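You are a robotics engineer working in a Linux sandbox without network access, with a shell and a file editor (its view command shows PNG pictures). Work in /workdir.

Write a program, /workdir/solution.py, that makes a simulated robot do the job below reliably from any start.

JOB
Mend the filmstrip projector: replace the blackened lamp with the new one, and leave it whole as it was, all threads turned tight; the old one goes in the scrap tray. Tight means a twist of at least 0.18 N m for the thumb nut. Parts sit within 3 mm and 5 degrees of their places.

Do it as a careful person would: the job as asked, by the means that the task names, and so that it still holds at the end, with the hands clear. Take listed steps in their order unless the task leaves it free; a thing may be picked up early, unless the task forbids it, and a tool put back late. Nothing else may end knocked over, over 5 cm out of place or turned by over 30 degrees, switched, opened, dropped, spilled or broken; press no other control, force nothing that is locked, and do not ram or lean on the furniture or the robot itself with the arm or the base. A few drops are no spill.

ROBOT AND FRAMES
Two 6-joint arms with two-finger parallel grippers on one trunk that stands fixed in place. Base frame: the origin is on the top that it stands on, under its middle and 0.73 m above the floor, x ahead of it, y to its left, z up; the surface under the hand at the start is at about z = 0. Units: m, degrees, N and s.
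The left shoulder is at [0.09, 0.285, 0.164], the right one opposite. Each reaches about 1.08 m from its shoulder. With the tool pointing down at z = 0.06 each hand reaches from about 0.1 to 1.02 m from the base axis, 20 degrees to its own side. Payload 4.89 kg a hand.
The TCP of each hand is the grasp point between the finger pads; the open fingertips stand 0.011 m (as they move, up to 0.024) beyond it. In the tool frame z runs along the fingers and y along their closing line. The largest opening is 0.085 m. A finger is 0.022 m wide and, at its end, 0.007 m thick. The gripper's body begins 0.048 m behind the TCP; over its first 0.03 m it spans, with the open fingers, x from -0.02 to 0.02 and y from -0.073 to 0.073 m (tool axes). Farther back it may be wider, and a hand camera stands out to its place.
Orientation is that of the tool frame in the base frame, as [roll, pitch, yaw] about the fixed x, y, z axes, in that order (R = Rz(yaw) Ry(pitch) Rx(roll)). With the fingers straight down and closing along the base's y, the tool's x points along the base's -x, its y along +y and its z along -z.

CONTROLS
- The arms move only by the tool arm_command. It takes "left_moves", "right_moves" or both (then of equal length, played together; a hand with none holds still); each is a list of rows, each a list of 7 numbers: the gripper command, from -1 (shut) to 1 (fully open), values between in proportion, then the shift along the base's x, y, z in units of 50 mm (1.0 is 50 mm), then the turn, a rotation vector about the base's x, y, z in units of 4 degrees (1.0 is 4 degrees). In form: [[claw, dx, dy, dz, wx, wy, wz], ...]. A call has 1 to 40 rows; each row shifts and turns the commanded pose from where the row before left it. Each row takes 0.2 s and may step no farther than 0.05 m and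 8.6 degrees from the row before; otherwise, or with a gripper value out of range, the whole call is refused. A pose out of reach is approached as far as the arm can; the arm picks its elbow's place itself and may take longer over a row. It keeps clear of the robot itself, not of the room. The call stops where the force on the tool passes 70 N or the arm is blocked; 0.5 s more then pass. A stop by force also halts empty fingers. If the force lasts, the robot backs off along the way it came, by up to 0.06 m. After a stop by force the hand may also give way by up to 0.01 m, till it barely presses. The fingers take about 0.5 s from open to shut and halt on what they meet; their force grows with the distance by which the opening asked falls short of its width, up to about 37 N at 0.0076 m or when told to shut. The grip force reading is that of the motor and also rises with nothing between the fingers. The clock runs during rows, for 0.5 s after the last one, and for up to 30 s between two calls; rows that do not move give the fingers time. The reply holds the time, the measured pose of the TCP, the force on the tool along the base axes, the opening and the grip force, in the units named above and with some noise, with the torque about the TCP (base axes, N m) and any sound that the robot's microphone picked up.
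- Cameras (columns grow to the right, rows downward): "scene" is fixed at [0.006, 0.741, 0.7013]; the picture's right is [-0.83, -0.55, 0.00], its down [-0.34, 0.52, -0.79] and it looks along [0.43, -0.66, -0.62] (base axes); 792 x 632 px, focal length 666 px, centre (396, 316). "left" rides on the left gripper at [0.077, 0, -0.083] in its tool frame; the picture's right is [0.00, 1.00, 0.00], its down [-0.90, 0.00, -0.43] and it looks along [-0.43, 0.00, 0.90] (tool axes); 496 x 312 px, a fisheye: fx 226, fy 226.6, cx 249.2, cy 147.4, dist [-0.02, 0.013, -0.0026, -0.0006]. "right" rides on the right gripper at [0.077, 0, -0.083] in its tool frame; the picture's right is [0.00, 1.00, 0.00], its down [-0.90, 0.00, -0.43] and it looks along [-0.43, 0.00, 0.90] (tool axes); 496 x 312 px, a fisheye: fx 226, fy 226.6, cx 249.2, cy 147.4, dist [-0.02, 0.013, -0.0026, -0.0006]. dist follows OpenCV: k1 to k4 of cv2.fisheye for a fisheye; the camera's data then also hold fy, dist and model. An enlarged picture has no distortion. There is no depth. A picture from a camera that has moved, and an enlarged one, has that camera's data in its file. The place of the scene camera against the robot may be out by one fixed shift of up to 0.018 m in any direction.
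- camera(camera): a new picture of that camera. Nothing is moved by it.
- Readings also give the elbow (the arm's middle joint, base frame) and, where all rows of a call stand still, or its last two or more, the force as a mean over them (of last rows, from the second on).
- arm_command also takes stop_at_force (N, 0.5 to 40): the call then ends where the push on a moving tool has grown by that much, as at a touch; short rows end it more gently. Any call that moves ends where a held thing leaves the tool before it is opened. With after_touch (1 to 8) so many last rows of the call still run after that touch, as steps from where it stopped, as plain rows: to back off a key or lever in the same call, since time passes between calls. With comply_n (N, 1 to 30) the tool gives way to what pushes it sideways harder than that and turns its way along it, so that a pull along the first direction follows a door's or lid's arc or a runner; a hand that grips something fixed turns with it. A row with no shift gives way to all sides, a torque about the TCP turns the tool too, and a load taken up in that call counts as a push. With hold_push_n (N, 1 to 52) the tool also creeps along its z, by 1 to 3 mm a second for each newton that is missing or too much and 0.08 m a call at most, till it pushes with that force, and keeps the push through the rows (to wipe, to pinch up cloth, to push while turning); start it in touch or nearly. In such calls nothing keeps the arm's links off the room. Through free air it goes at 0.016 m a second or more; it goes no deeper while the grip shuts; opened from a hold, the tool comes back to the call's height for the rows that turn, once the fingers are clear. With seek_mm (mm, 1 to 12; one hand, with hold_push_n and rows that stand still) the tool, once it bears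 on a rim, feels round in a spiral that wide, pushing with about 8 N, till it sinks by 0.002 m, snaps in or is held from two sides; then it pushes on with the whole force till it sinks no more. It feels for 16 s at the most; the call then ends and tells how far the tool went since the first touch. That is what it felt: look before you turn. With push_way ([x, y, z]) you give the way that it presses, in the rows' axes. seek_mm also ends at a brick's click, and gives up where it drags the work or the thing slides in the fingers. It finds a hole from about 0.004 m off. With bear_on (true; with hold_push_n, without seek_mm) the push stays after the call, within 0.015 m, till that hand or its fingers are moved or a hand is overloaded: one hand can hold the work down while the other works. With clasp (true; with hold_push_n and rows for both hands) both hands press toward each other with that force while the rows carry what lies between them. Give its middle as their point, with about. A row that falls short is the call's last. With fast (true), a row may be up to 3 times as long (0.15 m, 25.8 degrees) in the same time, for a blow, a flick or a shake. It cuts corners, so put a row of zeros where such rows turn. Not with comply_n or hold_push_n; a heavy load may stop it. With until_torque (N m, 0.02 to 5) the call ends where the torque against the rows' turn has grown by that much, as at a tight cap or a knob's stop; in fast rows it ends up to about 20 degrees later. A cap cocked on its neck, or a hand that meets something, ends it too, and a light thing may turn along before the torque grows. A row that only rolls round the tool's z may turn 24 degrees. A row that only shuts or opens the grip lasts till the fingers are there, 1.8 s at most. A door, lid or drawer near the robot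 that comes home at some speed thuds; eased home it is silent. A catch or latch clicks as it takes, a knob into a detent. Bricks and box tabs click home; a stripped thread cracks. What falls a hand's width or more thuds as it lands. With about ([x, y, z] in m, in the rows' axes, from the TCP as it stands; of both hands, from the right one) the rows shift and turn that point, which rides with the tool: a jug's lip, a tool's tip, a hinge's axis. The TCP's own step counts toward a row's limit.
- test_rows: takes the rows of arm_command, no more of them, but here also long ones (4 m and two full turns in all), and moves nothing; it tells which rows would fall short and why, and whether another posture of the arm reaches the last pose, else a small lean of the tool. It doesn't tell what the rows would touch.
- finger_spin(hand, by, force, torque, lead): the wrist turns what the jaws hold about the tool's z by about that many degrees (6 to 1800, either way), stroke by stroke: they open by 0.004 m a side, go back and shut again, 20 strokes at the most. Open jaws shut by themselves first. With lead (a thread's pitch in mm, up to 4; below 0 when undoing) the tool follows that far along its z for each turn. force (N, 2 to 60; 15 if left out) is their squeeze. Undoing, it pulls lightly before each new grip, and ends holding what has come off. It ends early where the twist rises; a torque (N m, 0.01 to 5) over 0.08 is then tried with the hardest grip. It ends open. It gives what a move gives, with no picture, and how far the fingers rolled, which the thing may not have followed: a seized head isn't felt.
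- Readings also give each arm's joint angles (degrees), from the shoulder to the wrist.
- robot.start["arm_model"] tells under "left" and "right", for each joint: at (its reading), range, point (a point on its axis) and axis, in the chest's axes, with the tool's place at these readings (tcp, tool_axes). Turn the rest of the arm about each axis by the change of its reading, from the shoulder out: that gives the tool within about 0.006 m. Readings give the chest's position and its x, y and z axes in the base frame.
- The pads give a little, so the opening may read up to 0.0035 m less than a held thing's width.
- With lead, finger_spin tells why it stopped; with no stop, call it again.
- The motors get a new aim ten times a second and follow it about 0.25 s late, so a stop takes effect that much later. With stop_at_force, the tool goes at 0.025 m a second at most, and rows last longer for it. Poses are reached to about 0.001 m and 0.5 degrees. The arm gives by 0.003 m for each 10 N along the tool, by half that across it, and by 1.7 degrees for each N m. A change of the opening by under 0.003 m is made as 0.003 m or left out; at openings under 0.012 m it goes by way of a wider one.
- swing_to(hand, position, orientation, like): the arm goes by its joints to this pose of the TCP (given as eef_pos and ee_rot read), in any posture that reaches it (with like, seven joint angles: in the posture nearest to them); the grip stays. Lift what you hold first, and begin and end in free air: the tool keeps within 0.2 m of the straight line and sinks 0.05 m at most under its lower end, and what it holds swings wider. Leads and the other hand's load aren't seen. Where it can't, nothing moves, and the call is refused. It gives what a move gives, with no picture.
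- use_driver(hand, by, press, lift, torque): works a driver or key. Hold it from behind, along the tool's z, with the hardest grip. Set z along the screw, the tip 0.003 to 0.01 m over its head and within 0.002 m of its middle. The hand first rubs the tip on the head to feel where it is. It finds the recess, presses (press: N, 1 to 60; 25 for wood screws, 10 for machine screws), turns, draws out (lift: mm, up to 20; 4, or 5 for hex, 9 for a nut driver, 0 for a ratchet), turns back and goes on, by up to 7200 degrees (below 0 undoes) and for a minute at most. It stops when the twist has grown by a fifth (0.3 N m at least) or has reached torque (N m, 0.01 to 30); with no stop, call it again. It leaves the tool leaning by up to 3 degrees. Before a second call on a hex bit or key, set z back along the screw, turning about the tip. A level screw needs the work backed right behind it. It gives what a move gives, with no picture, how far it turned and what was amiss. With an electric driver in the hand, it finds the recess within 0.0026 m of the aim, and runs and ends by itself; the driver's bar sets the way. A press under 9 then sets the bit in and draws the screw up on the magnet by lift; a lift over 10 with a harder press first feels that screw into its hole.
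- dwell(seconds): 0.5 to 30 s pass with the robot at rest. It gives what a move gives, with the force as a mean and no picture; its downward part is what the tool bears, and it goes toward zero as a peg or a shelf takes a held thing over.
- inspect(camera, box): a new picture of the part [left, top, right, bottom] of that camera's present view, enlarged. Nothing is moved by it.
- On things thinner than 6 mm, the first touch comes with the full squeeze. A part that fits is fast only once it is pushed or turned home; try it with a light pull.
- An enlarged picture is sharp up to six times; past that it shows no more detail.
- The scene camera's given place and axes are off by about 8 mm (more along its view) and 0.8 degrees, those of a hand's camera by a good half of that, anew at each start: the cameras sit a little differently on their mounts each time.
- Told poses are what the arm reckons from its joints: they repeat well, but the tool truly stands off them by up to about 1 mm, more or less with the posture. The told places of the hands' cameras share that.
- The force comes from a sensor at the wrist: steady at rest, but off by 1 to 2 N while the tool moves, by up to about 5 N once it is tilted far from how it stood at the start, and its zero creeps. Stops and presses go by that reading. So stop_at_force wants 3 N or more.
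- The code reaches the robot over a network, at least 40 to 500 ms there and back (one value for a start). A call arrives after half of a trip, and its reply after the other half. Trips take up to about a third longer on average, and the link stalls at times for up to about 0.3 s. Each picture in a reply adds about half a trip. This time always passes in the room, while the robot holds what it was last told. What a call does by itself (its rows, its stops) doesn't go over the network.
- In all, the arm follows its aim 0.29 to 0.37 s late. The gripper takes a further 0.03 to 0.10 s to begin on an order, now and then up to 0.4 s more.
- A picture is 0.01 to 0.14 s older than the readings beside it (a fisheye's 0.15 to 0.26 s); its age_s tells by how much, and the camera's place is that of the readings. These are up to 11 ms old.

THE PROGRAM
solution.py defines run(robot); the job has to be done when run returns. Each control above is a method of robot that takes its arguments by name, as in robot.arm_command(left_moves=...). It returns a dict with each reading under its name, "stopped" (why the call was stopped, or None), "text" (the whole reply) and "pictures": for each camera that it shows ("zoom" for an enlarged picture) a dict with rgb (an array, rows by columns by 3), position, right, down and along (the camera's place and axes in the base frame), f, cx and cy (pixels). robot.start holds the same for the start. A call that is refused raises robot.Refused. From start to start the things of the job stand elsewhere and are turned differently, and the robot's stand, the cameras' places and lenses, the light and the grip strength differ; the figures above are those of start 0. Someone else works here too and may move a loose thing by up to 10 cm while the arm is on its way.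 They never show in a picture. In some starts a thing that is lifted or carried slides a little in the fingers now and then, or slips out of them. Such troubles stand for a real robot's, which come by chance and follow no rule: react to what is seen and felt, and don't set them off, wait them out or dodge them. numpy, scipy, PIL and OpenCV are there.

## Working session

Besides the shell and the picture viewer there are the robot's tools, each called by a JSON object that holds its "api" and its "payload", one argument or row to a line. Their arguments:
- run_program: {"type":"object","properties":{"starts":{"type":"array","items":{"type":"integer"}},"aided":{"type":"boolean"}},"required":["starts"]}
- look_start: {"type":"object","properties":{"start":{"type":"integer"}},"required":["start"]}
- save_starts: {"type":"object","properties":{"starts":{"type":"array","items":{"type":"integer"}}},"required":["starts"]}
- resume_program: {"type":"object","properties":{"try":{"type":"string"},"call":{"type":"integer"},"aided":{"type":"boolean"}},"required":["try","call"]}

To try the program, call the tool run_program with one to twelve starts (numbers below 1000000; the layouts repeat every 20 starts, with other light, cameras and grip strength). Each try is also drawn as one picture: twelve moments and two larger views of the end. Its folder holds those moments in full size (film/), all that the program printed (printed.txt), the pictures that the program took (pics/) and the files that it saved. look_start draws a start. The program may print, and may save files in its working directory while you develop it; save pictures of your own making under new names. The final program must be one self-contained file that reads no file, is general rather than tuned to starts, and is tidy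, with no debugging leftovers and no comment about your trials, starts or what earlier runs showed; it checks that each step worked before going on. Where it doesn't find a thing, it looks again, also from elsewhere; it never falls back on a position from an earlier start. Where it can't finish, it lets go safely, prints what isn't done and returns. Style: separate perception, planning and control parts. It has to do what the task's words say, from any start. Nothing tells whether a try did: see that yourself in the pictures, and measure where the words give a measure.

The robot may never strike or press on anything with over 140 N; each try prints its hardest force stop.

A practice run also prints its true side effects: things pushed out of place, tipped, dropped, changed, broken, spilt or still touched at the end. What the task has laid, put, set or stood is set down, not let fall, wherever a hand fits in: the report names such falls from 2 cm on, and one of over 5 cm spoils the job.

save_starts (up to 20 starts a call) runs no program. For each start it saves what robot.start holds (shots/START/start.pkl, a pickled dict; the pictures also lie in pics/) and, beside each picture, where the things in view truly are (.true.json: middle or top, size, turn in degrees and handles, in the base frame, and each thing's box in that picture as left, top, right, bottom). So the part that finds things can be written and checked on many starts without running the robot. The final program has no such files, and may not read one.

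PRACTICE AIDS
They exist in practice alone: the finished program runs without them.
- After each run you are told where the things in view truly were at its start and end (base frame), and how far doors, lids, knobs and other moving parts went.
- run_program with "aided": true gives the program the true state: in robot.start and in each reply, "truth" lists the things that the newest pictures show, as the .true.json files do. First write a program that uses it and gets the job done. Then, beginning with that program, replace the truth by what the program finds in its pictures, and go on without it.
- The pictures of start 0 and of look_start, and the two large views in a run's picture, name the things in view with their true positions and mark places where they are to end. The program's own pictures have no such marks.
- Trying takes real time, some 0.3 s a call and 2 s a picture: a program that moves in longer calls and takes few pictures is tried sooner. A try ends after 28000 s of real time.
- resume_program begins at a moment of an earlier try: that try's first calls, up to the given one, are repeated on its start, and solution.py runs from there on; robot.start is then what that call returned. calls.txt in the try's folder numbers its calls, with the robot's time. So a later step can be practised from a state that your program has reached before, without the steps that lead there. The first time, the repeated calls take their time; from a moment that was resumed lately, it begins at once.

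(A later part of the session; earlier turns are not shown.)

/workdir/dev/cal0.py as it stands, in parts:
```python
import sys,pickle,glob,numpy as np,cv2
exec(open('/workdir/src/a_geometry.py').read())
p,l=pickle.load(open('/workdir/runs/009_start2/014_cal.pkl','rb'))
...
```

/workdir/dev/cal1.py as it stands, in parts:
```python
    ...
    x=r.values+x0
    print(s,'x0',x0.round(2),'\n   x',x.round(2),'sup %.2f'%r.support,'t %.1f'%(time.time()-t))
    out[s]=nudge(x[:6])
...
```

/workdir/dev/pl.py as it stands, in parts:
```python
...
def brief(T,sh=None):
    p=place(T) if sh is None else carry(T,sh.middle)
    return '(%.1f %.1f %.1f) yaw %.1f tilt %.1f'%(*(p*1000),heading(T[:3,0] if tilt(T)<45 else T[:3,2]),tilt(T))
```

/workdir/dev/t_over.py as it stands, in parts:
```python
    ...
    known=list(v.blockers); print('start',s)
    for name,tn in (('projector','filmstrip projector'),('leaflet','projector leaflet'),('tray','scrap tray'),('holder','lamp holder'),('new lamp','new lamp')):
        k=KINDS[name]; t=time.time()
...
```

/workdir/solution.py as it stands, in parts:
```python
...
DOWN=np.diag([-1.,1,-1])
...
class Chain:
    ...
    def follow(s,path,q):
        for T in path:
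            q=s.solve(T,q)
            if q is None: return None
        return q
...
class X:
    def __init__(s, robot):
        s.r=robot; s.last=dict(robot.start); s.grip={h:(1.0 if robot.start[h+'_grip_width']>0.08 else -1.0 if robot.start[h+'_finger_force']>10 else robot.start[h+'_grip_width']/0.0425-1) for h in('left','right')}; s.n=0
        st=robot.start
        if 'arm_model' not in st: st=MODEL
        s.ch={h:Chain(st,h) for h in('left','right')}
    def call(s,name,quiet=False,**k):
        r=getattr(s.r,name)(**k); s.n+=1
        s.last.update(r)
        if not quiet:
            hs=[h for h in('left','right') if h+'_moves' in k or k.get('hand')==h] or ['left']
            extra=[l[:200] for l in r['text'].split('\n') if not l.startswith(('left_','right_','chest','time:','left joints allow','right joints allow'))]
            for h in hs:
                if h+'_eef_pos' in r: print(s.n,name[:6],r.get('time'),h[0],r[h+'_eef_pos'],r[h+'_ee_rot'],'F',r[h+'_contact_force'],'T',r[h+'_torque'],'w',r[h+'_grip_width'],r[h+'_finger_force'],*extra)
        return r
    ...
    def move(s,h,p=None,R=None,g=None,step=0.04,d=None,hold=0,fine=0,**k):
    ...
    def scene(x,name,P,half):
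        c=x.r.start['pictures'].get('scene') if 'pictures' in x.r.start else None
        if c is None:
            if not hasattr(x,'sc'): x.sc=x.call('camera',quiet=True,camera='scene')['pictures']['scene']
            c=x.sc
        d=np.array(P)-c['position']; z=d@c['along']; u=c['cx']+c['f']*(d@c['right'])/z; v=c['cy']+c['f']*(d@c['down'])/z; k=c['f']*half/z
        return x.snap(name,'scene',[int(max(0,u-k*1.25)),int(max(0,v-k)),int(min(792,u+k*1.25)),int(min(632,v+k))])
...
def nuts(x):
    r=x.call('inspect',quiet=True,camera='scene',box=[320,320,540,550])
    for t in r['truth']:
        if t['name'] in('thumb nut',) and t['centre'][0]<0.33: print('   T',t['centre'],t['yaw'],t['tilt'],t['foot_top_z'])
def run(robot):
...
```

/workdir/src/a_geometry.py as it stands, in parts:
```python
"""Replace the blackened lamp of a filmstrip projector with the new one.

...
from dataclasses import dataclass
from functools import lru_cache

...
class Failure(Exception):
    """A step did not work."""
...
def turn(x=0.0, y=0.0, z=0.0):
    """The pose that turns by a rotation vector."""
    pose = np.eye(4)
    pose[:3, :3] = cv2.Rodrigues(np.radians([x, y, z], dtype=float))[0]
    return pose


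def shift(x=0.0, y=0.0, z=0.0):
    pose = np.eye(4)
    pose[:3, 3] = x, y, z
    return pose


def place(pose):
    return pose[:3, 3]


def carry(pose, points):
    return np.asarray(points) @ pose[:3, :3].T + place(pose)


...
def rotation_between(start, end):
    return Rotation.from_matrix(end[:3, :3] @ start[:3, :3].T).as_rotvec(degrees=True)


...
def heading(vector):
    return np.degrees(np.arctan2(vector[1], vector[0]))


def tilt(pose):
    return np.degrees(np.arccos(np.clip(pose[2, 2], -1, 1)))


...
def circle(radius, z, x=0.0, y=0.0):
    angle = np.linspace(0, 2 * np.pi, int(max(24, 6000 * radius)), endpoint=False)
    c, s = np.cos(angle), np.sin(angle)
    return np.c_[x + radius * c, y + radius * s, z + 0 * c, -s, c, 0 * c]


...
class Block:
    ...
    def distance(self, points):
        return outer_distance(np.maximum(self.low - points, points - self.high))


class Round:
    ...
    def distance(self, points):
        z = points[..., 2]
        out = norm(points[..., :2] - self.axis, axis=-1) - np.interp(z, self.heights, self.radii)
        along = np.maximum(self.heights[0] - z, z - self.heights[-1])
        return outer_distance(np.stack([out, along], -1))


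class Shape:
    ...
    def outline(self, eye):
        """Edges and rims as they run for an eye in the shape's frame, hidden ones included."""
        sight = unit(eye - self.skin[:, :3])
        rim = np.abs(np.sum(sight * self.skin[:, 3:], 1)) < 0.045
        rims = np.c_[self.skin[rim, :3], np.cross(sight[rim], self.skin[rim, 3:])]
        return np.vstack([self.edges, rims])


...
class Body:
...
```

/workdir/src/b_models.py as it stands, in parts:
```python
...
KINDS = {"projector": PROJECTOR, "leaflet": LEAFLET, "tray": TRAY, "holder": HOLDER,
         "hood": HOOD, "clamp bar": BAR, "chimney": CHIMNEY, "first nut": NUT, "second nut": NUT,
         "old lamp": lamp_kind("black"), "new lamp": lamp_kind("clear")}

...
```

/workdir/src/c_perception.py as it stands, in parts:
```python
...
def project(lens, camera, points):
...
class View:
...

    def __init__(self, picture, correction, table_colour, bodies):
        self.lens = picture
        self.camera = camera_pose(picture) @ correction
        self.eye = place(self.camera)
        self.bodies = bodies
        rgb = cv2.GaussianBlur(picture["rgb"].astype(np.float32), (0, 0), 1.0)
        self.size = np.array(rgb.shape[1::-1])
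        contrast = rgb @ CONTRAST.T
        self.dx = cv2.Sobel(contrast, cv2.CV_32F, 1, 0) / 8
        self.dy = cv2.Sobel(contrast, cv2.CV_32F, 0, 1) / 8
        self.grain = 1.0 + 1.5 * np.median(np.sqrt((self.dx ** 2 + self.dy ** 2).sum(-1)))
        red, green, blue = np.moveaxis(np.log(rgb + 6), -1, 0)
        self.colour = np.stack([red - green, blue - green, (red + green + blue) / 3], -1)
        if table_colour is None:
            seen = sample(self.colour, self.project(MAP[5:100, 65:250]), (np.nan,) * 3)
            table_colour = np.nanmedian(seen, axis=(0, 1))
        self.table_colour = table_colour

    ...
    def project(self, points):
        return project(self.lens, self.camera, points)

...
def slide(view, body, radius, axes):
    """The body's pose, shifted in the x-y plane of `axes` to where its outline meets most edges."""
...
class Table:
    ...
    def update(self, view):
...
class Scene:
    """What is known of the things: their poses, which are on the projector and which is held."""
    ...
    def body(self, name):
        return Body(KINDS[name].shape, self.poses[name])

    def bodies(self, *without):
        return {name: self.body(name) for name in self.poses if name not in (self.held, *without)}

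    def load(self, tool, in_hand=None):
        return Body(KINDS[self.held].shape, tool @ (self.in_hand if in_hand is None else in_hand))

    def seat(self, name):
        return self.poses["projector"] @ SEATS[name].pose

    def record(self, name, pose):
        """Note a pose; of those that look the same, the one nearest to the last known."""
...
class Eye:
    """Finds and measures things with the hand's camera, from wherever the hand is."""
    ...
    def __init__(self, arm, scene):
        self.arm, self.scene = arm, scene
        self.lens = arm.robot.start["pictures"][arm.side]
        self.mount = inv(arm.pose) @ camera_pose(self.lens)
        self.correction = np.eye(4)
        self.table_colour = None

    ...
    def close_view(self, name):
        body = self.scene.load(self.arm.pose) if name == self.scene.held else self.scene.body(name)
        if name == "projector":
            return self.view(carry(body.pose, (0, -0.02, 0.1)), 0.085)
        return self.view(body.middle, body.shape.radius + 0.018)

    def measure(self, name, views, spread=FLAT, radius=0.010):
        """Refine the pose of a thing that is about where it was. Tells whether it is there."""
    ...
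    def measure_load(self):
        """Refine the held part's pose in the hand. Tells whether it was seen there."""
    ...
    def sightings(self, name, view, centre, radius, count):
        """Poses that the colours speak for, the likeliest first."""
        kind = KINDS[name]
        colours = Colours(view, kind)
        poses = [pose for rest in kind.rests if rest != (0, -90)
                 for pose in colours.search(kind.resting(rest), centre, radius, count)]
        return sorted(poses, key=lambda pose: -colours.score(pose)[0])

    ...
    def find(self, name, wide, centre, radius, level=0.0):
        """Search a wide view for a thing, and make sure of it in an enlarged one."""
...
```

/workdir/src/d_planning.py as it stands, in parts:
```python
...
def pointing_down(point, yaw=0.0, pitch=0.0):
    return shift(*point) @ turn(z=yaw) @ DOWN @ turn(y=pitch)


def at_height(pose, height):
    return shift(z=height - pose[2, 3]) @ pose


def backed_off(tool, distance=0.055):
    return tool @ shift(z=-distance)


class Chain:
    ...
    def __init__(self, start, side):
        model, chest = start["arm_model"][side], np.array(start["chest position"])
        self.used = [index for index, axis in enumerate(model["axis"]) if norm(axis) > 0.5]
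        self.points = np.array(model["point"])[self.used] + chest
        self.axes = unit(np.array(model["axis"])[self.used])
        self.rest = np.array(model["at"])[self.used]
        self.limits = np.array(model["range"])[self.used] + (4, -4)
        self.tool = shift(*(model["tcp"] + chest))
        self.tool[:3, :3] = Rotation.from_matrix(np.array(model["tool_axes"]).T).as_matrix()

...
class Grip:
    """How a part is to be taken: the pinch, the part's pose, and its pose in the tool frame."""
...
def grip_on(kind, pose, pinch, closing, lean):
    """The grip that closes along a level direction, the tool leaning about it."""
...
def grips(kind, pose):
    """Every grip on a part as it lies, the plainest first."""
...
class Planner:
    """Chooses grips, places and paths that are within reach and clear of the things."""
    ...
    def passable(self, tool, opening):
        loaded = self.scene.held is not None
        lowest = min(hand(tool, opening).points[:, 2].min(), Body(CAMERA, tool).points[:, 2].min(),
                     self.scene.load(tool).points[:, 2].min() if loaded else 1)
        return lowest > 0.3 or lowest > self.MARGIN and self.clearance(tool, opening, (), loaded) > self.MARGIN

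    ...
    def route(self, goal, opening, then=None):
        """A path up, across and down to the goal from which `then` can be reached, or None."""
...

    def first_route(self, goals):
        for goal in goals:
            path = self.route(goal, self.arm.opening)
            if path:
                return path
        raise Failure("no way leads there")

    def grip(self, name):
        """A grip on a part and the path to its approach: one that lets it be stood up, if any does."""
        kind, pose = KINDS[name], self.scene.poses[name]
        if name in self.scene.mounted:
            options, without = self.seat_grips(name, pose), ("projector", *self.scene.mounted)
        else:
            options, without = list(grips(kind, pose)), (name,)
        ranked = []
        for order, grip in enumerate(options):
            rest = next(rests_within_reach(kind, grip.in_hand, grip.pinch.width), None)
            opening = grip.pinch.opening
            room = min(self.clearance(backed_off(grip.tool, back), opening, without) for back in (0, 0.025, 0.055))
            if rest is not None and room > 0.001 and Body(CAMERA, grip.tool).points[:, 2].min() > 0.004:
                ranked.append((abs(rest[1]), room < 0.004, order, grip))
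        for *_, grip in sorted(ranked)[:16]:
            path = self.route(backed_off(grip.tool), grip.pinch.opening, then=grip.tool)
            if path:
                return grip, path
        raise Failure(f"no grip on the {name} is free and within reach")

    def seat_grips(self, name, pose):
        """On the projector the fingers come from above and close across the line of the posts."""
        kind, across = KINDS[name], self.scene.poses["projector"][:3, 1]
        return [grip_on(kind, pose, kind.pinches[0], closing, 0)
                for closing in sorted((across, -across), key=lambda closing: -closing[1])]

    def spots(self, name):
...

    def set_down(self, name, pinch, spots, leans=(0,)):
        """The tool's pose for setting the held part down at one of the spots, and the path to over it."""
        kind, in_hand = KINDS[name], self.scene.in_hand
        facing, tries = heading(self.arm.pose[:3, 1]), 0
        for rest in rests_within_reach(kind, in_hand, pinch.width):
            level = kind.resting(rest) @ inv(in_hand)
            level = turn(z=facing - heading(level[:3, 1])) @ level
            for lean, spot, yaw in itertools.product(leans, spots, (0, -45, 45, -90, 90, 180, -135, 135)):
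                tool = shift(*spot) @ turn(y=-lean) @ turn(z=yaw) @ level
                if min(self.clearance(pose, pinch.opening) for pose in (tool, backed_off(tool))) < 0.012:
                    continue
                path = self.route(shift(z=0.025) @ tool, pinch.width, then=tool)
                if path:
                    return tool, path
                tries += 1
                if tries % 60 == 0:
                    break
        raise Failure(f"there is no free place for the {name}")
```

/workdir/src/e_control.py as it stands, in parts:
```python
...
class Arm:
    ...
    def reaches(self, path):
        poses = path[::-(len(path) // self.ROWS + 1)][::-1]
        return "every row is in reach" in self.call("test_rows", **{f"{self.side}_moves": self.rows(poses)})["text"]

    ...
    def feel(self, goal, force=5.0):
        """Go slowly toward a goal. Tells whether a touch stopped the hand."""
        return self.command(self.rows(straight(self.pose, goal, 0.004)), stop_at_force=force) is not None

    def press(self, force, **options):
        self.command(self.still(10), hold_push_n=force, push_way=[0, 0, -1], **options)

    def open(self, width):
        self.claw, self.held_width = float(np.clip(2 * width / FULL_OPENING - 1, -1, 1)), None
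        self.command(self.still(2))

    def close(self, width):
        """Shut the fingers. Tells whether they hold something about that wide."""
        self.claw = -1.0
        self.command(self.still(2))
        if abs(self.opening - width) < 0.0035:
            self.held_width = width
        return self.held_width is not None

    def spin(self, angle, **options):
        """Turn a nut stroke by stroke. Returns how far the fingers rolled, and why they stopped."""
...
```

View /workdir/pics/a.png

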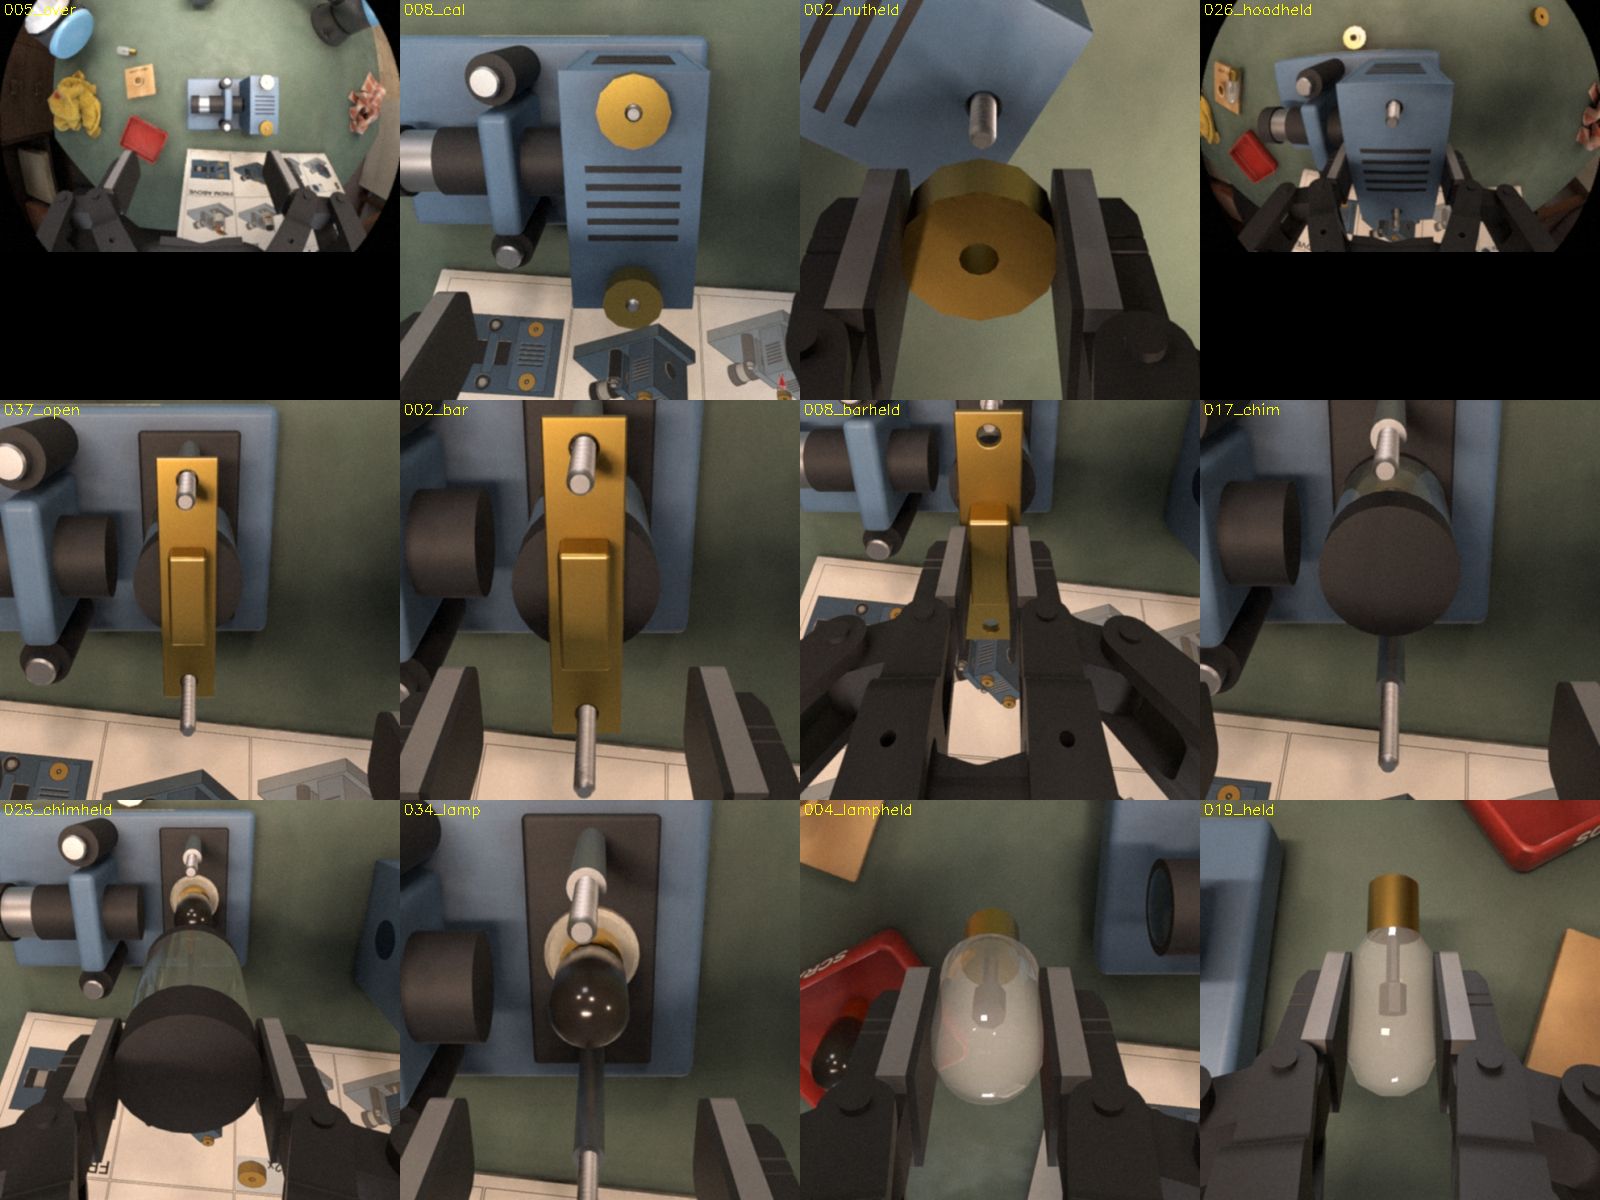

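```bash
cd /workdir && cat > src/f_job.py <<'EOF'
# ==================================================================================================
# The job
# ==================================================================================================

WORK_MIDDLE, WORK_RADIUS = np.array([0.36, 0.0, 0.0]), 0.45
VANTAGES = [pointing_down((0.37, y, 0.36), pitch=20) for y in (0.0, -0.18, 0.22)]
HIGH = 0.42


class Lost(Failure):
    """Things are not where they were."""

    def __init__(self, *names):
        super().__init__(f"the {' and the '.join(names)} could not be seen in place")
        self.names = names


class Job:
    """The steps of the job. Each starts from the scene as it is, so it can be tried again."""

    TRIES = 5

    def __init__(self, robot):
        self.robot = robot
        self.arm = Arm(robot, "left")
        self.scene = Scene()
        self.eye = Eye(self.arm, self.scene)
        self.planner = Planner(self.arm, self.scene)
        self.pinch = None
        self.lost = []

    def steps(self):
        steps = [("make room", self.make_room), ("find the things", self.survey),
                 ("calibrate the camera", self.calibrate), ("stand the new lamp up", self.stand_lamp)]
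        steps += [(f"take the {name} off", partial(self.remove, name)) for name in (*NUTS, *COVERS[::-1])]
        steps += [("put the old lamp in the scrap tray", self.scrap)]
        steps += [(f"fit the {name}", partial(self.install, name)) for name in ("new lamp", *COVERS)]
        steps += [(f"screw the {name} tight", partial(self.fasten, name)) for name in NUTS]
        return steps + [("check the work", self.check)]

    def attempt(self, label, step):
        for tried in range(self.TRIES):
            try:
                if tried:
                    self.recover()
                step()
                return True
            except Failure as failure:
                print(f"Trying to {label}: {failure}.")
                self.note(failure)
        return False

    def note(self, failure):
        if isinstance(failure, Dropped):
            self.lost.append(self.scene.held)
            self.scene.let_go(self.arm.pose)
            self.arm.held_width = None
        elif isinstance(failure, Lost):
            self.lost += [name for name in failure.names if name not in self.lost]

    # ---- Moving about ----------------------------------------------------------------------------

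    def go(self, *goals):
        self.arm.follow(self.planner.first_route(goals))

    def travel(self, path):
        """Follow a path, and make sure before its descent that the things stand where they stood."""
        top = max(index for index, tool in enumerate(path) if tool[2, 3] > max(p[2, 3] for p in path) - 1e-4)
        self.arm.follow(path[:top + 1])
        missing = self.eye.missing(self.eye.view())
        if missing:
            raise Lost(*missing)
        if path[top + 1:]:
            self.arm.follow(path[top + 1:])

    def make_room(self):
        other = Arm(self.robot, "right")
        other.move(at_height(other.pose, HIGH), 0.04)
        other.move(pointing_down((0.50, -0.43, HIGH + 0.03)), 0.04)
        self.arm.move(at_height(self.arm.pose, HIGH), 0.04)

    def get_clear(self):
        """Take the hand out from among the things."""
        if self.scene.held:
            self.arm.move(shift(z=0.03) @ self.arm.pose, 0.008)
        else:
            self.arm.open(min(self.arm.opening + 0.012, FULL_OPENING))
            self.arm.move(backed_off(self.arm.pose), 0.01)

    def recover(self):
        self.get_clear()
        self.go(*VANTAGES)
        self.lost += [name for name in self.eye.missing(self.eye.view()) if name not in self.lost]
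        self.lost.sort(key=list(KINDS).index)
        while self.lost:
            self.search(self.lost[0])
            self.lost.pop(0)

    # ---- Looking ---------------------------------------------------------------------------------

    def search(self, name):
        """Find a thing anew, near where it was or anywhere, from one vantage after another."""
        areas = [(WORK_MIDDLE, WORK_RADIUS)]
        if name in self.scene.poses:
            areas.insert(0, (self.scene.body(name).middle, 0.14))
        for vantage in VANTAGES:
            if norm(place(vantage) - place(self.arm.pose)) > 0.01:
                self.go(vantage)
            wide = self.eye.view()
            if any(self.eye.find(name, wide, centre, radius) for centre, radius in areas):
                if KINDS[name].pinches:
                    self.examine(name)
                return
        raise Failure(f"the {name} was not found")

    def examine(self, name):
        """Measure a part that may lie in any way, and what it may lie on, from two sides."""
        views = []
        for yaws in ((0, 180), (90, -90, 60, -60)):
            middle = self.scene.body(name).middle
            self.go(*(pointing_down(middle + (0, 0, height), yaw) for height in (0.11, 0.16, 0.22) for yaw in yaws))
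            for support in ("tray", "holder"):
                if self.scene.body(support).distance(middle) < 0.06:
                    self.eye.measure(support, [self.eye.close_view(support)])
            views.append(self.eye.close_view(name))
            if not self.eye.measure(name, views, Eye.LOOSE):
                raise Lost(name)

    def survey(self):
        self.go(VANTAGES[0])
        self.search("projector")
        self.scene.mounted = {"old lamp", *COVERS, *NUTS}
        self.scene.poses.update({name: self.scene.seat(name) for name in self.scene.mounted})
        for name in ("leaflet", "tray", "holder"):
            self.search(name)

    def calibrate(self):
        """Find how the camera sits on its mount by looking at the hood from all round."""
        self.eye.correction = np.eye(4)
        views, poses = [], []
        for height, yaw, pitch in ((0.30, 0, 15), (0.22, 0, 0), (0.22, -110, 0), (0.22, 110, 0)):
            projector = self.scene.poses["projector"]
            self.go(pointing_down(carry(projector, (0, 0, height)), yaw, pitch))
            view = self.eye.close_view("hood").without("hood", "clamp bar", "chimney", "old lamp", "projector")
            pose = slide(view, self.scene.body("hood"), 0.016, np.eye(4))
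            pose, support = fit_edges([view], Body(HOOD.shape, pose), (8, 8, 8, 1, 1, 4), np.eye(4))
            if support < HOOD.support:
                raise Lost("projector")
            views.append(view)
            poses.append(pose)
        correction, hood, miss = solve_mount(views, poses)
        if miss > 3.0:
            raise Lost("projector")
        self.eye.correction = correction
        self.scene.record("projector", hood @ inv(SEATS["hood"].pose))
        self.scene.poses["hood"] = hood
        for vantage in VANTAGES[::-1]:
            self.go(vantage)
            self.scene.table.update(self.eye.view())
        self.search("new lamp")

    def locate(self, name):
        """Measure a thing that should be in view."""
        if not self.eye.measure(name, [self.eye.close_view(name)]):
            raise Lost("projector" if name in self.scene.mounted else name)

    def check_load(self):
        if not self.eye.measure_load():
            raise Failure(f"the {self.scene.held} could not be made out in the hand")

    # ---- Taking and setting down -----------------------------------------------------------------

    def reach_for(self, name):
        """Put the open fingers round a part."""
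        grip, path = self.planner.grip(name)
        self.arm.open(grip.pinch.opening)
        self.travel(path)
        if name in self.scene.mounted:
            self.locate("projector")
        self.locate(name)
        grip = self.planner.renewed(name, grip)
        self.arm.move(backed_off(grip.tool, 0.035))
        if self.arm.feel(grip.tool, 6) and norm(place(self.arm.pose) - place(grip.tool)) > 0.004:
            raise Lost(name)
        return grip

    def hold(self, name, grip):
        """Shut the fingers, which centres the part between them."""
        if not self.arm.close(grip.pinch.width):
            raise Lost(name)
        short = place(inv(self.arm.pose) @ grip.tool) * (1, 0, 1)
        self.scene.held, self.scene.in_hand, self.pinch = name, shift(*short) @ grip.in_hand, grip.pinch

    def lift(self, name):
        rise = 0.03
        if name in self.scene.mounted:
            rise = POST_TOP + 0.008 - self.scene.load(self.arm.pose).pose[2, 3]
            self.scene.mounted.remove(name)
        self.arm.move(shift(z=rise) @ self.arm.pose, 0.008)

    def take(self, name):
        if self.scene.held != name:
            self.hold(name, self.reach_for(name))
            self.lift(name)
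        self.check_load()

    def release(self):
        self.arm.open(self.pinch.opening)
        self.scene.let_go(self.arm.pose)
        self.arm.move(backed_off(self.arm.pose), 0.01)

    def put_down(self, name, spots, leans=(0,), on=None):
        """Stand the held part at one of the spots, or lay it there if it can't be stood up."""
        goal, path = self.planner.set_down(name, self.pinch, spots, leans)
        self.travel(path)
        if on:
            before = self.scene.poses[on]
            self.locate(on)
            goal = self.scene.poses[on] @ inv(before) @ goal
        self.check_load()
        tool = goal @ inv(self.scene.in_hand)
        self.arm.move(shift(z=0.012) @ tool)
        touched = self.arm.feel(shift(z=-0.008) @ tool, 4)
        if not touched or self.arm.pose[2, 3] > tool[2, 3] + 0.005:
            raise Failure(f"the {name} did not come to rest where it should")
        self.release()
        self.scene.poses[name][2, 3] = goal[2, 3]
        self.locate(name)

    def park(self, name):
        self.put_down(name, self.planner.spots(name))

    def stand_lamp(self):
        for _ in range(4):
            if self.scene.held is None and tilt(self.scene.poses["new lamp"]) < 10:
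                return
            self.take("new lamp")
            self.park("new lamp")
        raise Failure("the new lamp still lies on its side")

    # ---- Taking the projector apart --------------------------------------------------------------

    def unscrew(self, name):
        grip = self.reach_for(name)
        for _ in range(8):
            _, why = self.arm.spin(-1800)
            if "come off" in why:
                self.hold(name, Grip(grip.pinch, self.arm.pose @ grip.in_hand, grip.in_hand))
                self.lift(name)
                return
            self.centre_on(name, grip)
        raise Failure(f"the {name} does not come off")

    def centre_on(self, name, grip):
        """Set the open fingers square round a nut again."""
        self.scene.poses[name][2, 3] = (self.arm.pose @ grip.in_hand)[2, 3]
        self.locate(name)
        over = np.r_[place(self.scene.poses[name])[:2], self.arm.pose[2, 3]]
        self.arm.move(pointing_down(over, heading(self.arm.pose[:3, 1]) - 90))

    def remove(self, name):
        if name in self.scene.mounted and name in NUTS:
            self.unscrew(name)
        if name in self.scene.mounted or self.scene.held == name:
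            self.take(name)
            self.park(name)

    def in_tray(self, name):
        middle = carry(inv(self.scene.poses["tray"]), self.scene.body(name).middle)
        return self.scene.held != name and np.all(np.abs(middle) < (0.045, 0.035, 0.04))

    def scrap(self):
        if not self.in_tray("old lamp"):
            self.take("old lamp")
            spots = [(0, 0), (0.015, 0), (-0.015, 0), (0, 0.012), (0, -0.012)]
            self.put_down("old lamp", carry(self.scene.poses["tray"], [(*spot, TRAY_FLOOR) for spot in spots]),
                          leans=(0, 4, 8), on="tray")

    # ---- Putting it together ---------------------------------------------------------------------

    def take_upright(self, name):
        """Take a part so that it hangs straight under the hand, standing it up first if need be."""
        for _ in range(5):
            self.take(name)
            if tilt(DOWN @ self.scene.in_hand) < (3 if name in NUTS else 6):
                return
            self.park(name)
        raise Failure(f"the {name} does not hang straight")

    def over_seat(self, name, height):
        """The tool's pose at which the held part is that high over its seat."""
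        seat, in_hand = self.scene.seat(name), self.scene.in_hand
        twins = [seat @ turn(z=yaw) @ inv(in_hand) for yaw in ((0,) if name == "hood" else (0, 180))]
        return shift(z=height) @ max(twins, key=lambda tool: tool[1, 1])

    def height_over_seat(self, name):
        return self.arm.pose[2, 3] - self.over_seat(name, 0)[2, 3]

    def offer(self, name):
        """Line the held part up with its seat and lower it until it bears."""
        clear = POST_TOP + 0.02 - SEATS[name].pose[2, 3]
        aside = self.scene.poses["projector"][:3, 1] * (0.09 if name == "hood" else 0.035)
        self.travel(self.planner.first_route([shift(*aside) @ self.over_seat(name, clear)]))
        self.locate("projector")
        self.check_load()
        self.arm.move(self.over_seat(name, clear))
        self.arm.move(self.over_seat(name, clear - 0.008), 0.008)
        self.locate("projector")
        self.check_load()
        if self.arm.feel(self.over_seat(name, SEATS[name].entry + 0.006)):
            raise Failure(f"the {name} met something over its seat")
        self.arm.move(self.over_seat(name, SEATS[name].entry + 0.003))
        self.arm.feel(self.over_seat(name, -0.004))

    def push_home(self, name):
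        self.arm.sounds = ""
        for force in (20, 32, 46):
            self.arm.press(force)
            if "snap" in self.arm.sounds:
                return
        raise Failure(f"the {name} did not snap in")

    def install(self, name):
        self.take_upright(name)
        self.offer(name)
        if self.height_over_seat(name) > 0.005:
            self.arm.press(8, seek_mm=3)
            self.arm.feel(self.over_seat(name, -0.004))
        if self.height_over_seat(name) > 0.005:
            raise Failure(f"the {name} does not go down on its seat")
        if name == "new lamp":
            self.push_home(name)
        self.release()
        self.scene.poses[name] = self.scene.seat(name)
        self.scene.mounted.add(name)
        self.locate(name)

    def fasten(self, name):
        self.take_upright(name)
        self.offer(name)
        if self.height_over_seat(name) > 0.011:
            self.arm.press(8, seek_mm=3)
        if self.height_over_seat(name) > 0.011:
            raise Failure(f"the {name} does not go onto its post")
        grip = Grip(self.pinch, self.scene.load(self.arm.pose).pose, self.scene.in_hand)
        self.scene.let_go(self.arm.pose)
        self.scene.mounted.add(name)
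        for _ in range(6):
            _, why = self.arm.spin(1800, torque=0.27)
            if "rose to the torque" in why:
                break
            self.centre_on(name, grip)
        else:
            raise Failure(f"the {name} does not get tight")
        self.arm.move(backed_off(self.arm.pose), 0.01)
        self.scene.poses[name] = self.scene.seat(name)
        self.locate(name)

    def check(self):
        self.go(VANTAGES[0])


def run(robot):
    job = Job(robot)
    steps = job.steps()
    for index, (label, step) in enumerate(steps):
        if not job.attempt(label, step):
            print("Not done:", "; ".join(label for label, _ in steps[index:]))
            return
    print("The lamp is replaced and the projector is whole again.")
EOF
python - <<'EOF'
import re
def sub(f,a,b):
    s=open(f).read(); assert s.count(a)==1,(f,a,s.count(a)); open(f,'w').write(s.replace(a,b))
sub('src/a_geometry.py','from functools import lru_cache','from functools import lru_cache, partial')
sub('src/c_perception.py','''    def seat(self, name):
''','''    def let_go(self, tool):
        self.poses[self.held], self.held = tool @ self.in_hand, None

    def seat(self, name):
''')
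sub('src/d_planning.py','''        for goal in goals:
            path = self.route(goal, self.arm.opening)
            if path:
''','''        for goal in goals:
            path = self.passable(goal, self.arm.opening) and self.route(goal, self.arm.opening)
            if path:
''')
sub('src/d_planning.py','''        kind, pose = KINDS[name], self.scene.poses[name]
        if name in self.scene.mounted:
            options, without = self.seat_grips(name, pose), ("projector", *self.scene.mounted)
        else:
            options, without = list(grips(kind, pose)), (name,)
        ranked = []
        for order, grip in enumerate(options):
''','''        kind = KINDS[name]
        without = ("projector", *self.scene.mounted) if name in self.scene.mounted else (name,)
        ranked = []
        for order, grip in enumerate(self.options(name)):
''')
sub('src/d_planning.py','''    def seat_grips(self, name, pose):
        """On the projector the fingers come from above and close across the line of the posts."""
        kind, across = KINDS[name], self.scene.poses["projector"][:3, 1]
        return [grip_on(kind, pose, kind.pinches[0], closing, 0)
                for closing in sorted((across, -across), key=lambda closing: -closing[1])]
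''','''    def options(self, name):
        """The grips on a part; on the projector they come from above, across the line of the posts."""
        kind, pose, across = KINDS[name], self.scene.poses[name], self.scene.poses["projector"][:3, 1]
        if name not in self.scene.mounted:
            return list(grips(kind, pose))
        return [grip_on(kind, pose, kind.pinches[0], closing, 0)
                for closing in sorted((across, -across), key=lambda closing: -closing[1])]

    def renewed(self, name, grip):
        """The same grip for a part whose pose has been measured again."""
        return min((option for option in self.options(name) if option.pinch is grip.pinch),
                   key=lambda option: norm(rotation_between(option.tool, grip.tool)))
''')
sub('src/d_planning.py','''"""The tool's pose for setting the held part down at one of the spots, and the path to over it."""''','''"""A pose for the held part at one of the spots, and the hand's path to over it."""''')
sub('src/d_planning.py','return tool, path\n                tries','return tool @ in_hand, path\n                tries')
EOF
cat > dev/dbg.py <<'EOF'


# ---------------- debug hooks (development only) ----------------
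import pickle, time, traceback, base64, zlib
np.set_printoptions(precision=4, suppress=True, linewidth=200)
_LOG = open('log.txt', 'w'); _N = [0]; _TRUTH = {}; _J = []
def log(*a):
    print(*a, file=_LOG, flush=True)
def _b(T, sh=None):
    p = place(T) if sh is None else carry(T, sh.middle)
    return '(%.1f %.1f %.1f) yaw %.1f tilt %.1f' % (*(p * 1000), heading(T[:3, 0] if tilt(T) < 45 else T[:3, 2]), tilt(T))
_TN = {'projector': 'filmstrip projector', 'leaflet': 'projector leaflet', 'tray': 'scrap tray', 'holder': 'lamp holder', 'hood': 'lamp hood',
       'clamp bar': 'bar', 'chimney': 'chimney', 'first nut': 'thumb nut', 'second nut': 'thumb nut', 'old lamp': 'blackened lamp', 'new lamp': 'new lamp'}
def _err(name, T):
    m = carry(T, KINDS[name].shape.middle)
    if name == 'projector': m = carry(T, (0, -0.055, 0.075))
    c = [t for t in _TRUTH.get('t', []) if 'centre' in t and _TN[name] in t['name']]
    if not c: return ''
    t = min(c, key=lambda t: norm(np.array(t['centre']) - m))
    return 'ERR %s true yaw %s tilt %s' % (np.round((m - t['centre']) * 1000, 1), t.get('yaw'), t.get('tilt'))
_call = Arm.call
def _dcall(self, control, **k):
    _N[0] += 1
    try: r = _call(self, control, **k)
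    except Failure as e:
        log(_N[0], control, 'REFUSED', e); raise
    if 'truth' in r and control in ('camera', 'inspect'): _TRUTH['t'] = r['truth']
    if control in ('camera', 'inspect'): return r
    extra = [l[:220] for l in r['text'].split('\n') if not l.startswith(('left_', 'right_', 'chest', 'time:', 'left joints allow', 'right joints allow', 'truth'))]
    if control == 'test_rows':
        if 'every row is in reach' not in r['text']: log(_N[0], 'test', *extra)
        return r
    o = {a: b for a, b in k.items() if 'moves' not in a and a != 'hand'}
    h = self.side
    log(_N[0], control[:3], r.get('time'), h[0], r[h + '_eef_pos'], r[h + '_ee_rot'], 'F', r[h + '_contact_force'], 'w', r[h + '_grip_width'], o or '', *extra)
    return r
Arm.call = _dcall
def _state(sc):
    return dict(poses={k: v.copy() for k, v in sc.poses.items()}, mounted=set(sc.mounted), held=sc.held, in_hand=sc.in_hand)
_view = Eye.view
_VIEWS = open('views.pkl', 'wb')
def _dview(self, *a):
    v = _view(self, *a); v.n = _N[0]
    pickle.dump(dict(n=v.n, lens={k: x for k, x in v.lens.items() if k != 'rgb'}, corr=self.correction, tc=v.table_colour, opening=self.arm.opening,
                     tool=v.bodies['hand'].pose, truth=_TRUTH.get('t'), **_state(self.scene)), _VIEWS); _VIEWS.flush()
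    return v
Eye.view = _dview
_FITS = []
_fit = fit_edges
def fit_edges(views, body, *a, **k):
    r = _fit(views, body, *a, **k); _FITS.append((views[-1], Body(body.shape, r[0]), r[1])); return r
def _overlay(tag, fit):
    v, b, s = fit
    im = v.lens['rgb'][:, :, ::-1].copy()
    P, _ = v.outline(b)
    for u in v.project(carry(b.pose, P)): cv2.circle(im, tuple(int(round(a * 16)) for a in u), 12, (0, 255, 0), -1, cv2.LINE_AA, 4)
    cv2.imwrite('o%03d_%s.jpg' % (v.n, tag.replace(' ', '')), im)
_measure = Eye.measure
def _dmeasure(self, name, views, *a, **k):
    _FITS.clear(); before = self.scene.poses[name].copy(); t = time.process_time()
    r = _measure(self, name, views, *a, **k); f = max(_FITS, key=lambda f: f[2])
    log('   measure', views[-1].n, name, r, 'sup %.2f' % f[2], _b(f[1].pose), 'moved', np.round((place(f[1].pose) - place(before)) * 1000, 1), _err(name, f[1].pose), '%.1fs' % (time.process_time() - t))
    _overlay(name, f); return r
Eye.measure = _dmeasure
_ml = Eye.measure_load
def _dml(self):
    _FITS.clear(); before = self.scene.in_hand.copy(); t = time.process_time()
    r = _ml(self); f = max(_FITS, key=lambda f: f[2]); ih = inv(f[0].bodies['hand'].pose) @ f[1].pose; sh = KINDS[self.scene.held].shape
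    log('   load', f[0].n, self.scene.held, r, 'sup %.2f' % f[2], 'moved', np.round((carry(ih, sh.middle) - carry(before, sh.middle)) * 1000, 1), np.round(rotation_between(before, ih), 1), _err(self.scene.held, f[1].pose), '%.1fs' % (time.process_time() - t))
    _overlay('load', f); return r
Eye.measure_load = _dml
_find = Eye.find
def _dfind(self, name, *a, **k):
    _FITS.clear(); t = time.process_time(); r = _find(self, name, *a, **k)
    log('   find', name, r, [(f[0].n, round(f[2], 2)) for f in _FITS], (_b(self.scene.poses[name]), _err(name, self.scene.poses[name])) if r else '', '%.1fs' % (time.process_time() - t))
    if _FITS: _overlay('find' + name, max(_FITS, key=lambda f: f[2]))
    return r
Eye.find = _dfind
_sm = solve_mount
def solve_mount(views, poses):
    r = _sm(views, poses); log('   mount', np.round(place(r[0]) * 1000, 1), np.round(rotation_between(np.eye(4), r[0]), 2), _b(r[1]), 'rms %.2f' % r[2], [round(f[2], 2) for f in _FITS[-4:]]); return r
def _timed(cls, name):
    f = getattr(cls, name)
    def g(self, *a, **k):
        t = time.process_time()
        try: return f(self, *a, **k)
        finally:
            if time.process_time() - t > 1.5: log('   slow', name, '%.1fs' % (time.process_time() - t))
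    setattr(cls, name, g)
for _c, _n in ((Planner, 'grip'), (Planner, 'set_down'), (Planner, 'first_route'), (Eye, 'missing')): _timed(_c, _n)
_note = Job.note
def _dnote(self, failure):
    log('!! FAIL', type(failure).__name__, failure, [f.name for f in traceback.extract_tb(failure.__traceback__)][1:]); _note(self, failure)
Job.note = _dnote
_attempt = Job.attempt
def _dattempt(self, label, step):
    labels = [l for l, _ in self.steps()]; i = labels.index(label)
    if RESUME:
        if i < RESUME['i']: return True
        if i == RESUME['i']:
            vars(self.scene).update(RESUME['scene']); vars(self.scene.table).update(RESUME['table']); vars(self.eye).update(RESUME['eye'])
            self.arm.claw = RESUME['claw']; _N[0] = RESUME['n']
    if STOP is not None and i > STOP: return True
    log('==', i, label, 'after call', _N[0], 'cpu %.0f' % time.process_time())
    pickle.dump(dict(i=i, n=_N[0], scene=_state(self.scene), table=vars(self.scene.table), claw=self.arm.claw,
                     eye={k: v for k, v in vars(self.eye).items() if k in ('correction', 'table_colour', 'mount')},
                     start={k: v for k, v in self.robot.start.items() if k in ('arm_model', 'chest position')}, lens={k: v for k, v in self.eye.lens.items() if k != 'rgb'}), open('state%02d.pkl' % i, 'wb'))
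    return _attempt(self, label, step)
Job.attempt = _dattempt
_run = run
def run(robot):
    if RESUME:
        robot.start.update(RESUME['start']); robot.start['pictures'] = {'left': dict(RESUME['lens'], rgb=np.zeros((312, 496, 3), np.uint8))}
    try: _run(robot)
    except Exception:
        log(traceback.format_exc()); raise
EOF
cat > dev/build.py <<'EOF'
"""build.py [final|dbg] [stop=N] [resume=RUN:STEP] [extra=file]"""
import sys,glob,base64,zlib
a=dict(x.split('=') for x in sys.argv[2:])
s='\n\n'.join(open(f).read().strip('\n')+'\n' for f in sorted(glob.glob('/workdir/src/*.py')))
if sys.argv[1]=='dbg':
    s+=open('/workdir/dev/dbg.py').read()+'STOP = %s\n'%a.get('stop')
    if 'resume' in a:
        import pickle
        r,i=a['resume'].split(':'); b=open(f'/workdir/runs/{r}/state{int(i):02d}.pkl','rb').read()
        s+='RESUME = pickle.loads(zlib.decompress(base64.b64decode(%r)))\n'%base64.b64encode(zlib.compress(b))
        print('resume try',r,'call',pickle.loads(b)['n'])
    else: s+='RESUME = None\n'
    if 'extra' in a: s+=open(a['extra']).read()
open('/workdir/solution.py','w').write(s)
compile(s,'solution.py','exec')
EOF
python dev/build.py dbg stop=3 && python -m pyflakes solution.py 2>&1 | head
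```

```text
python3.13: No module named pyflakes
```

{"api": "run_program", "payload": {
  "starts": [2],
  "aided": true
}}

```text
start 2: the program ran to its end; ended at 515 s after 520 calls; force stops 0; side effects: none; picture: runs/014_start2/film.png
truly, at the start (base frame, m): filmstrip projector middle [0.33, 0.065, 0.075], turned -90.0 degrees; lamp hood middle [0.33, 0.12, 0.082], turned -90.0 degrees; new lamp middle [0.292, -0.143, 0.023], turned 153.0 degrees; thumb nut middle [0.288, 0.12, 0.141], turned -90.0 degrees; thumb nut middle [0.372, 0.12, 0.141], turned -90.0 degrees; scrap tray top [0.44, -0.173, 0.004], turned -61.0 degrees; projector leaflet middle [0.576, 0.149, 0.133], turned -98.0 degrees; scrap tray middle [0.44, -0.173, 0.011], turned -61.0 degrees; lamp holder middle [0.294, -0.185, 0.011], turned -113.0 degrees
truly, at the end (base frame, m): filmstrip projector middle [0.33, 0.065, 0.075], turned -90.0 degrees; lamp hood middle [0.33, 0.12, 0.082], turned -90.0 degrees; new lamp middle [0.344, -0.096, 0.012], turned -123.0 degrees; thumb nut middle [0.288, 0.12, 0.141], turned -90.0 degrees; thumb nut middle [0.372, 0.12, 0.141], turned -90.0 degrees; scrap tray top [0.44, -0.173, 0.004], turned -61.0 degrees; lamp holder middle [0.294, -0.185, 0.011], turned -113.0 degrees; scrap tray middle [0.44, -0.173, 0.011], turned -61.0 degrees; projector leaflet middle [0.576, 0.149, 0.133], turned -98.0 degrees; yellow shirt middle [0.317, -0.379, 0.024], its own corners (two of the hem, then the upper outer ends) [[0.221, -0.366, 0.005], [0.403, -0.291, 0.003], [0.36, -0.354, 0.008], [0.323, -0.434, 0.003]], the middle of its top edge [0.293, -0.313, 0.001], 20% lying open
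Trying to stand the new lamp up: the new lamp could not be seen in place.
Trying to stand the new lamp up: the new lamp could not be seen in place.
Trying to stand the new lamp up: the new lamp still lies on its side.
Trying to stand the new lamp up: the new lamp still lies on its side.
Trying to stand the new lamp up: the new lamp could not be seen in place.
Not done: stand the new lamp up; take the first nut off; take the second nut off; take the hood off; take the clamp bar off; take the chimney off; put the old lamp in the scrap tray; fit the new lamp; fit the chimney; fit the clamp bar; fit the hood; screw the first nut tight; screw the second nut tight; check the work
```

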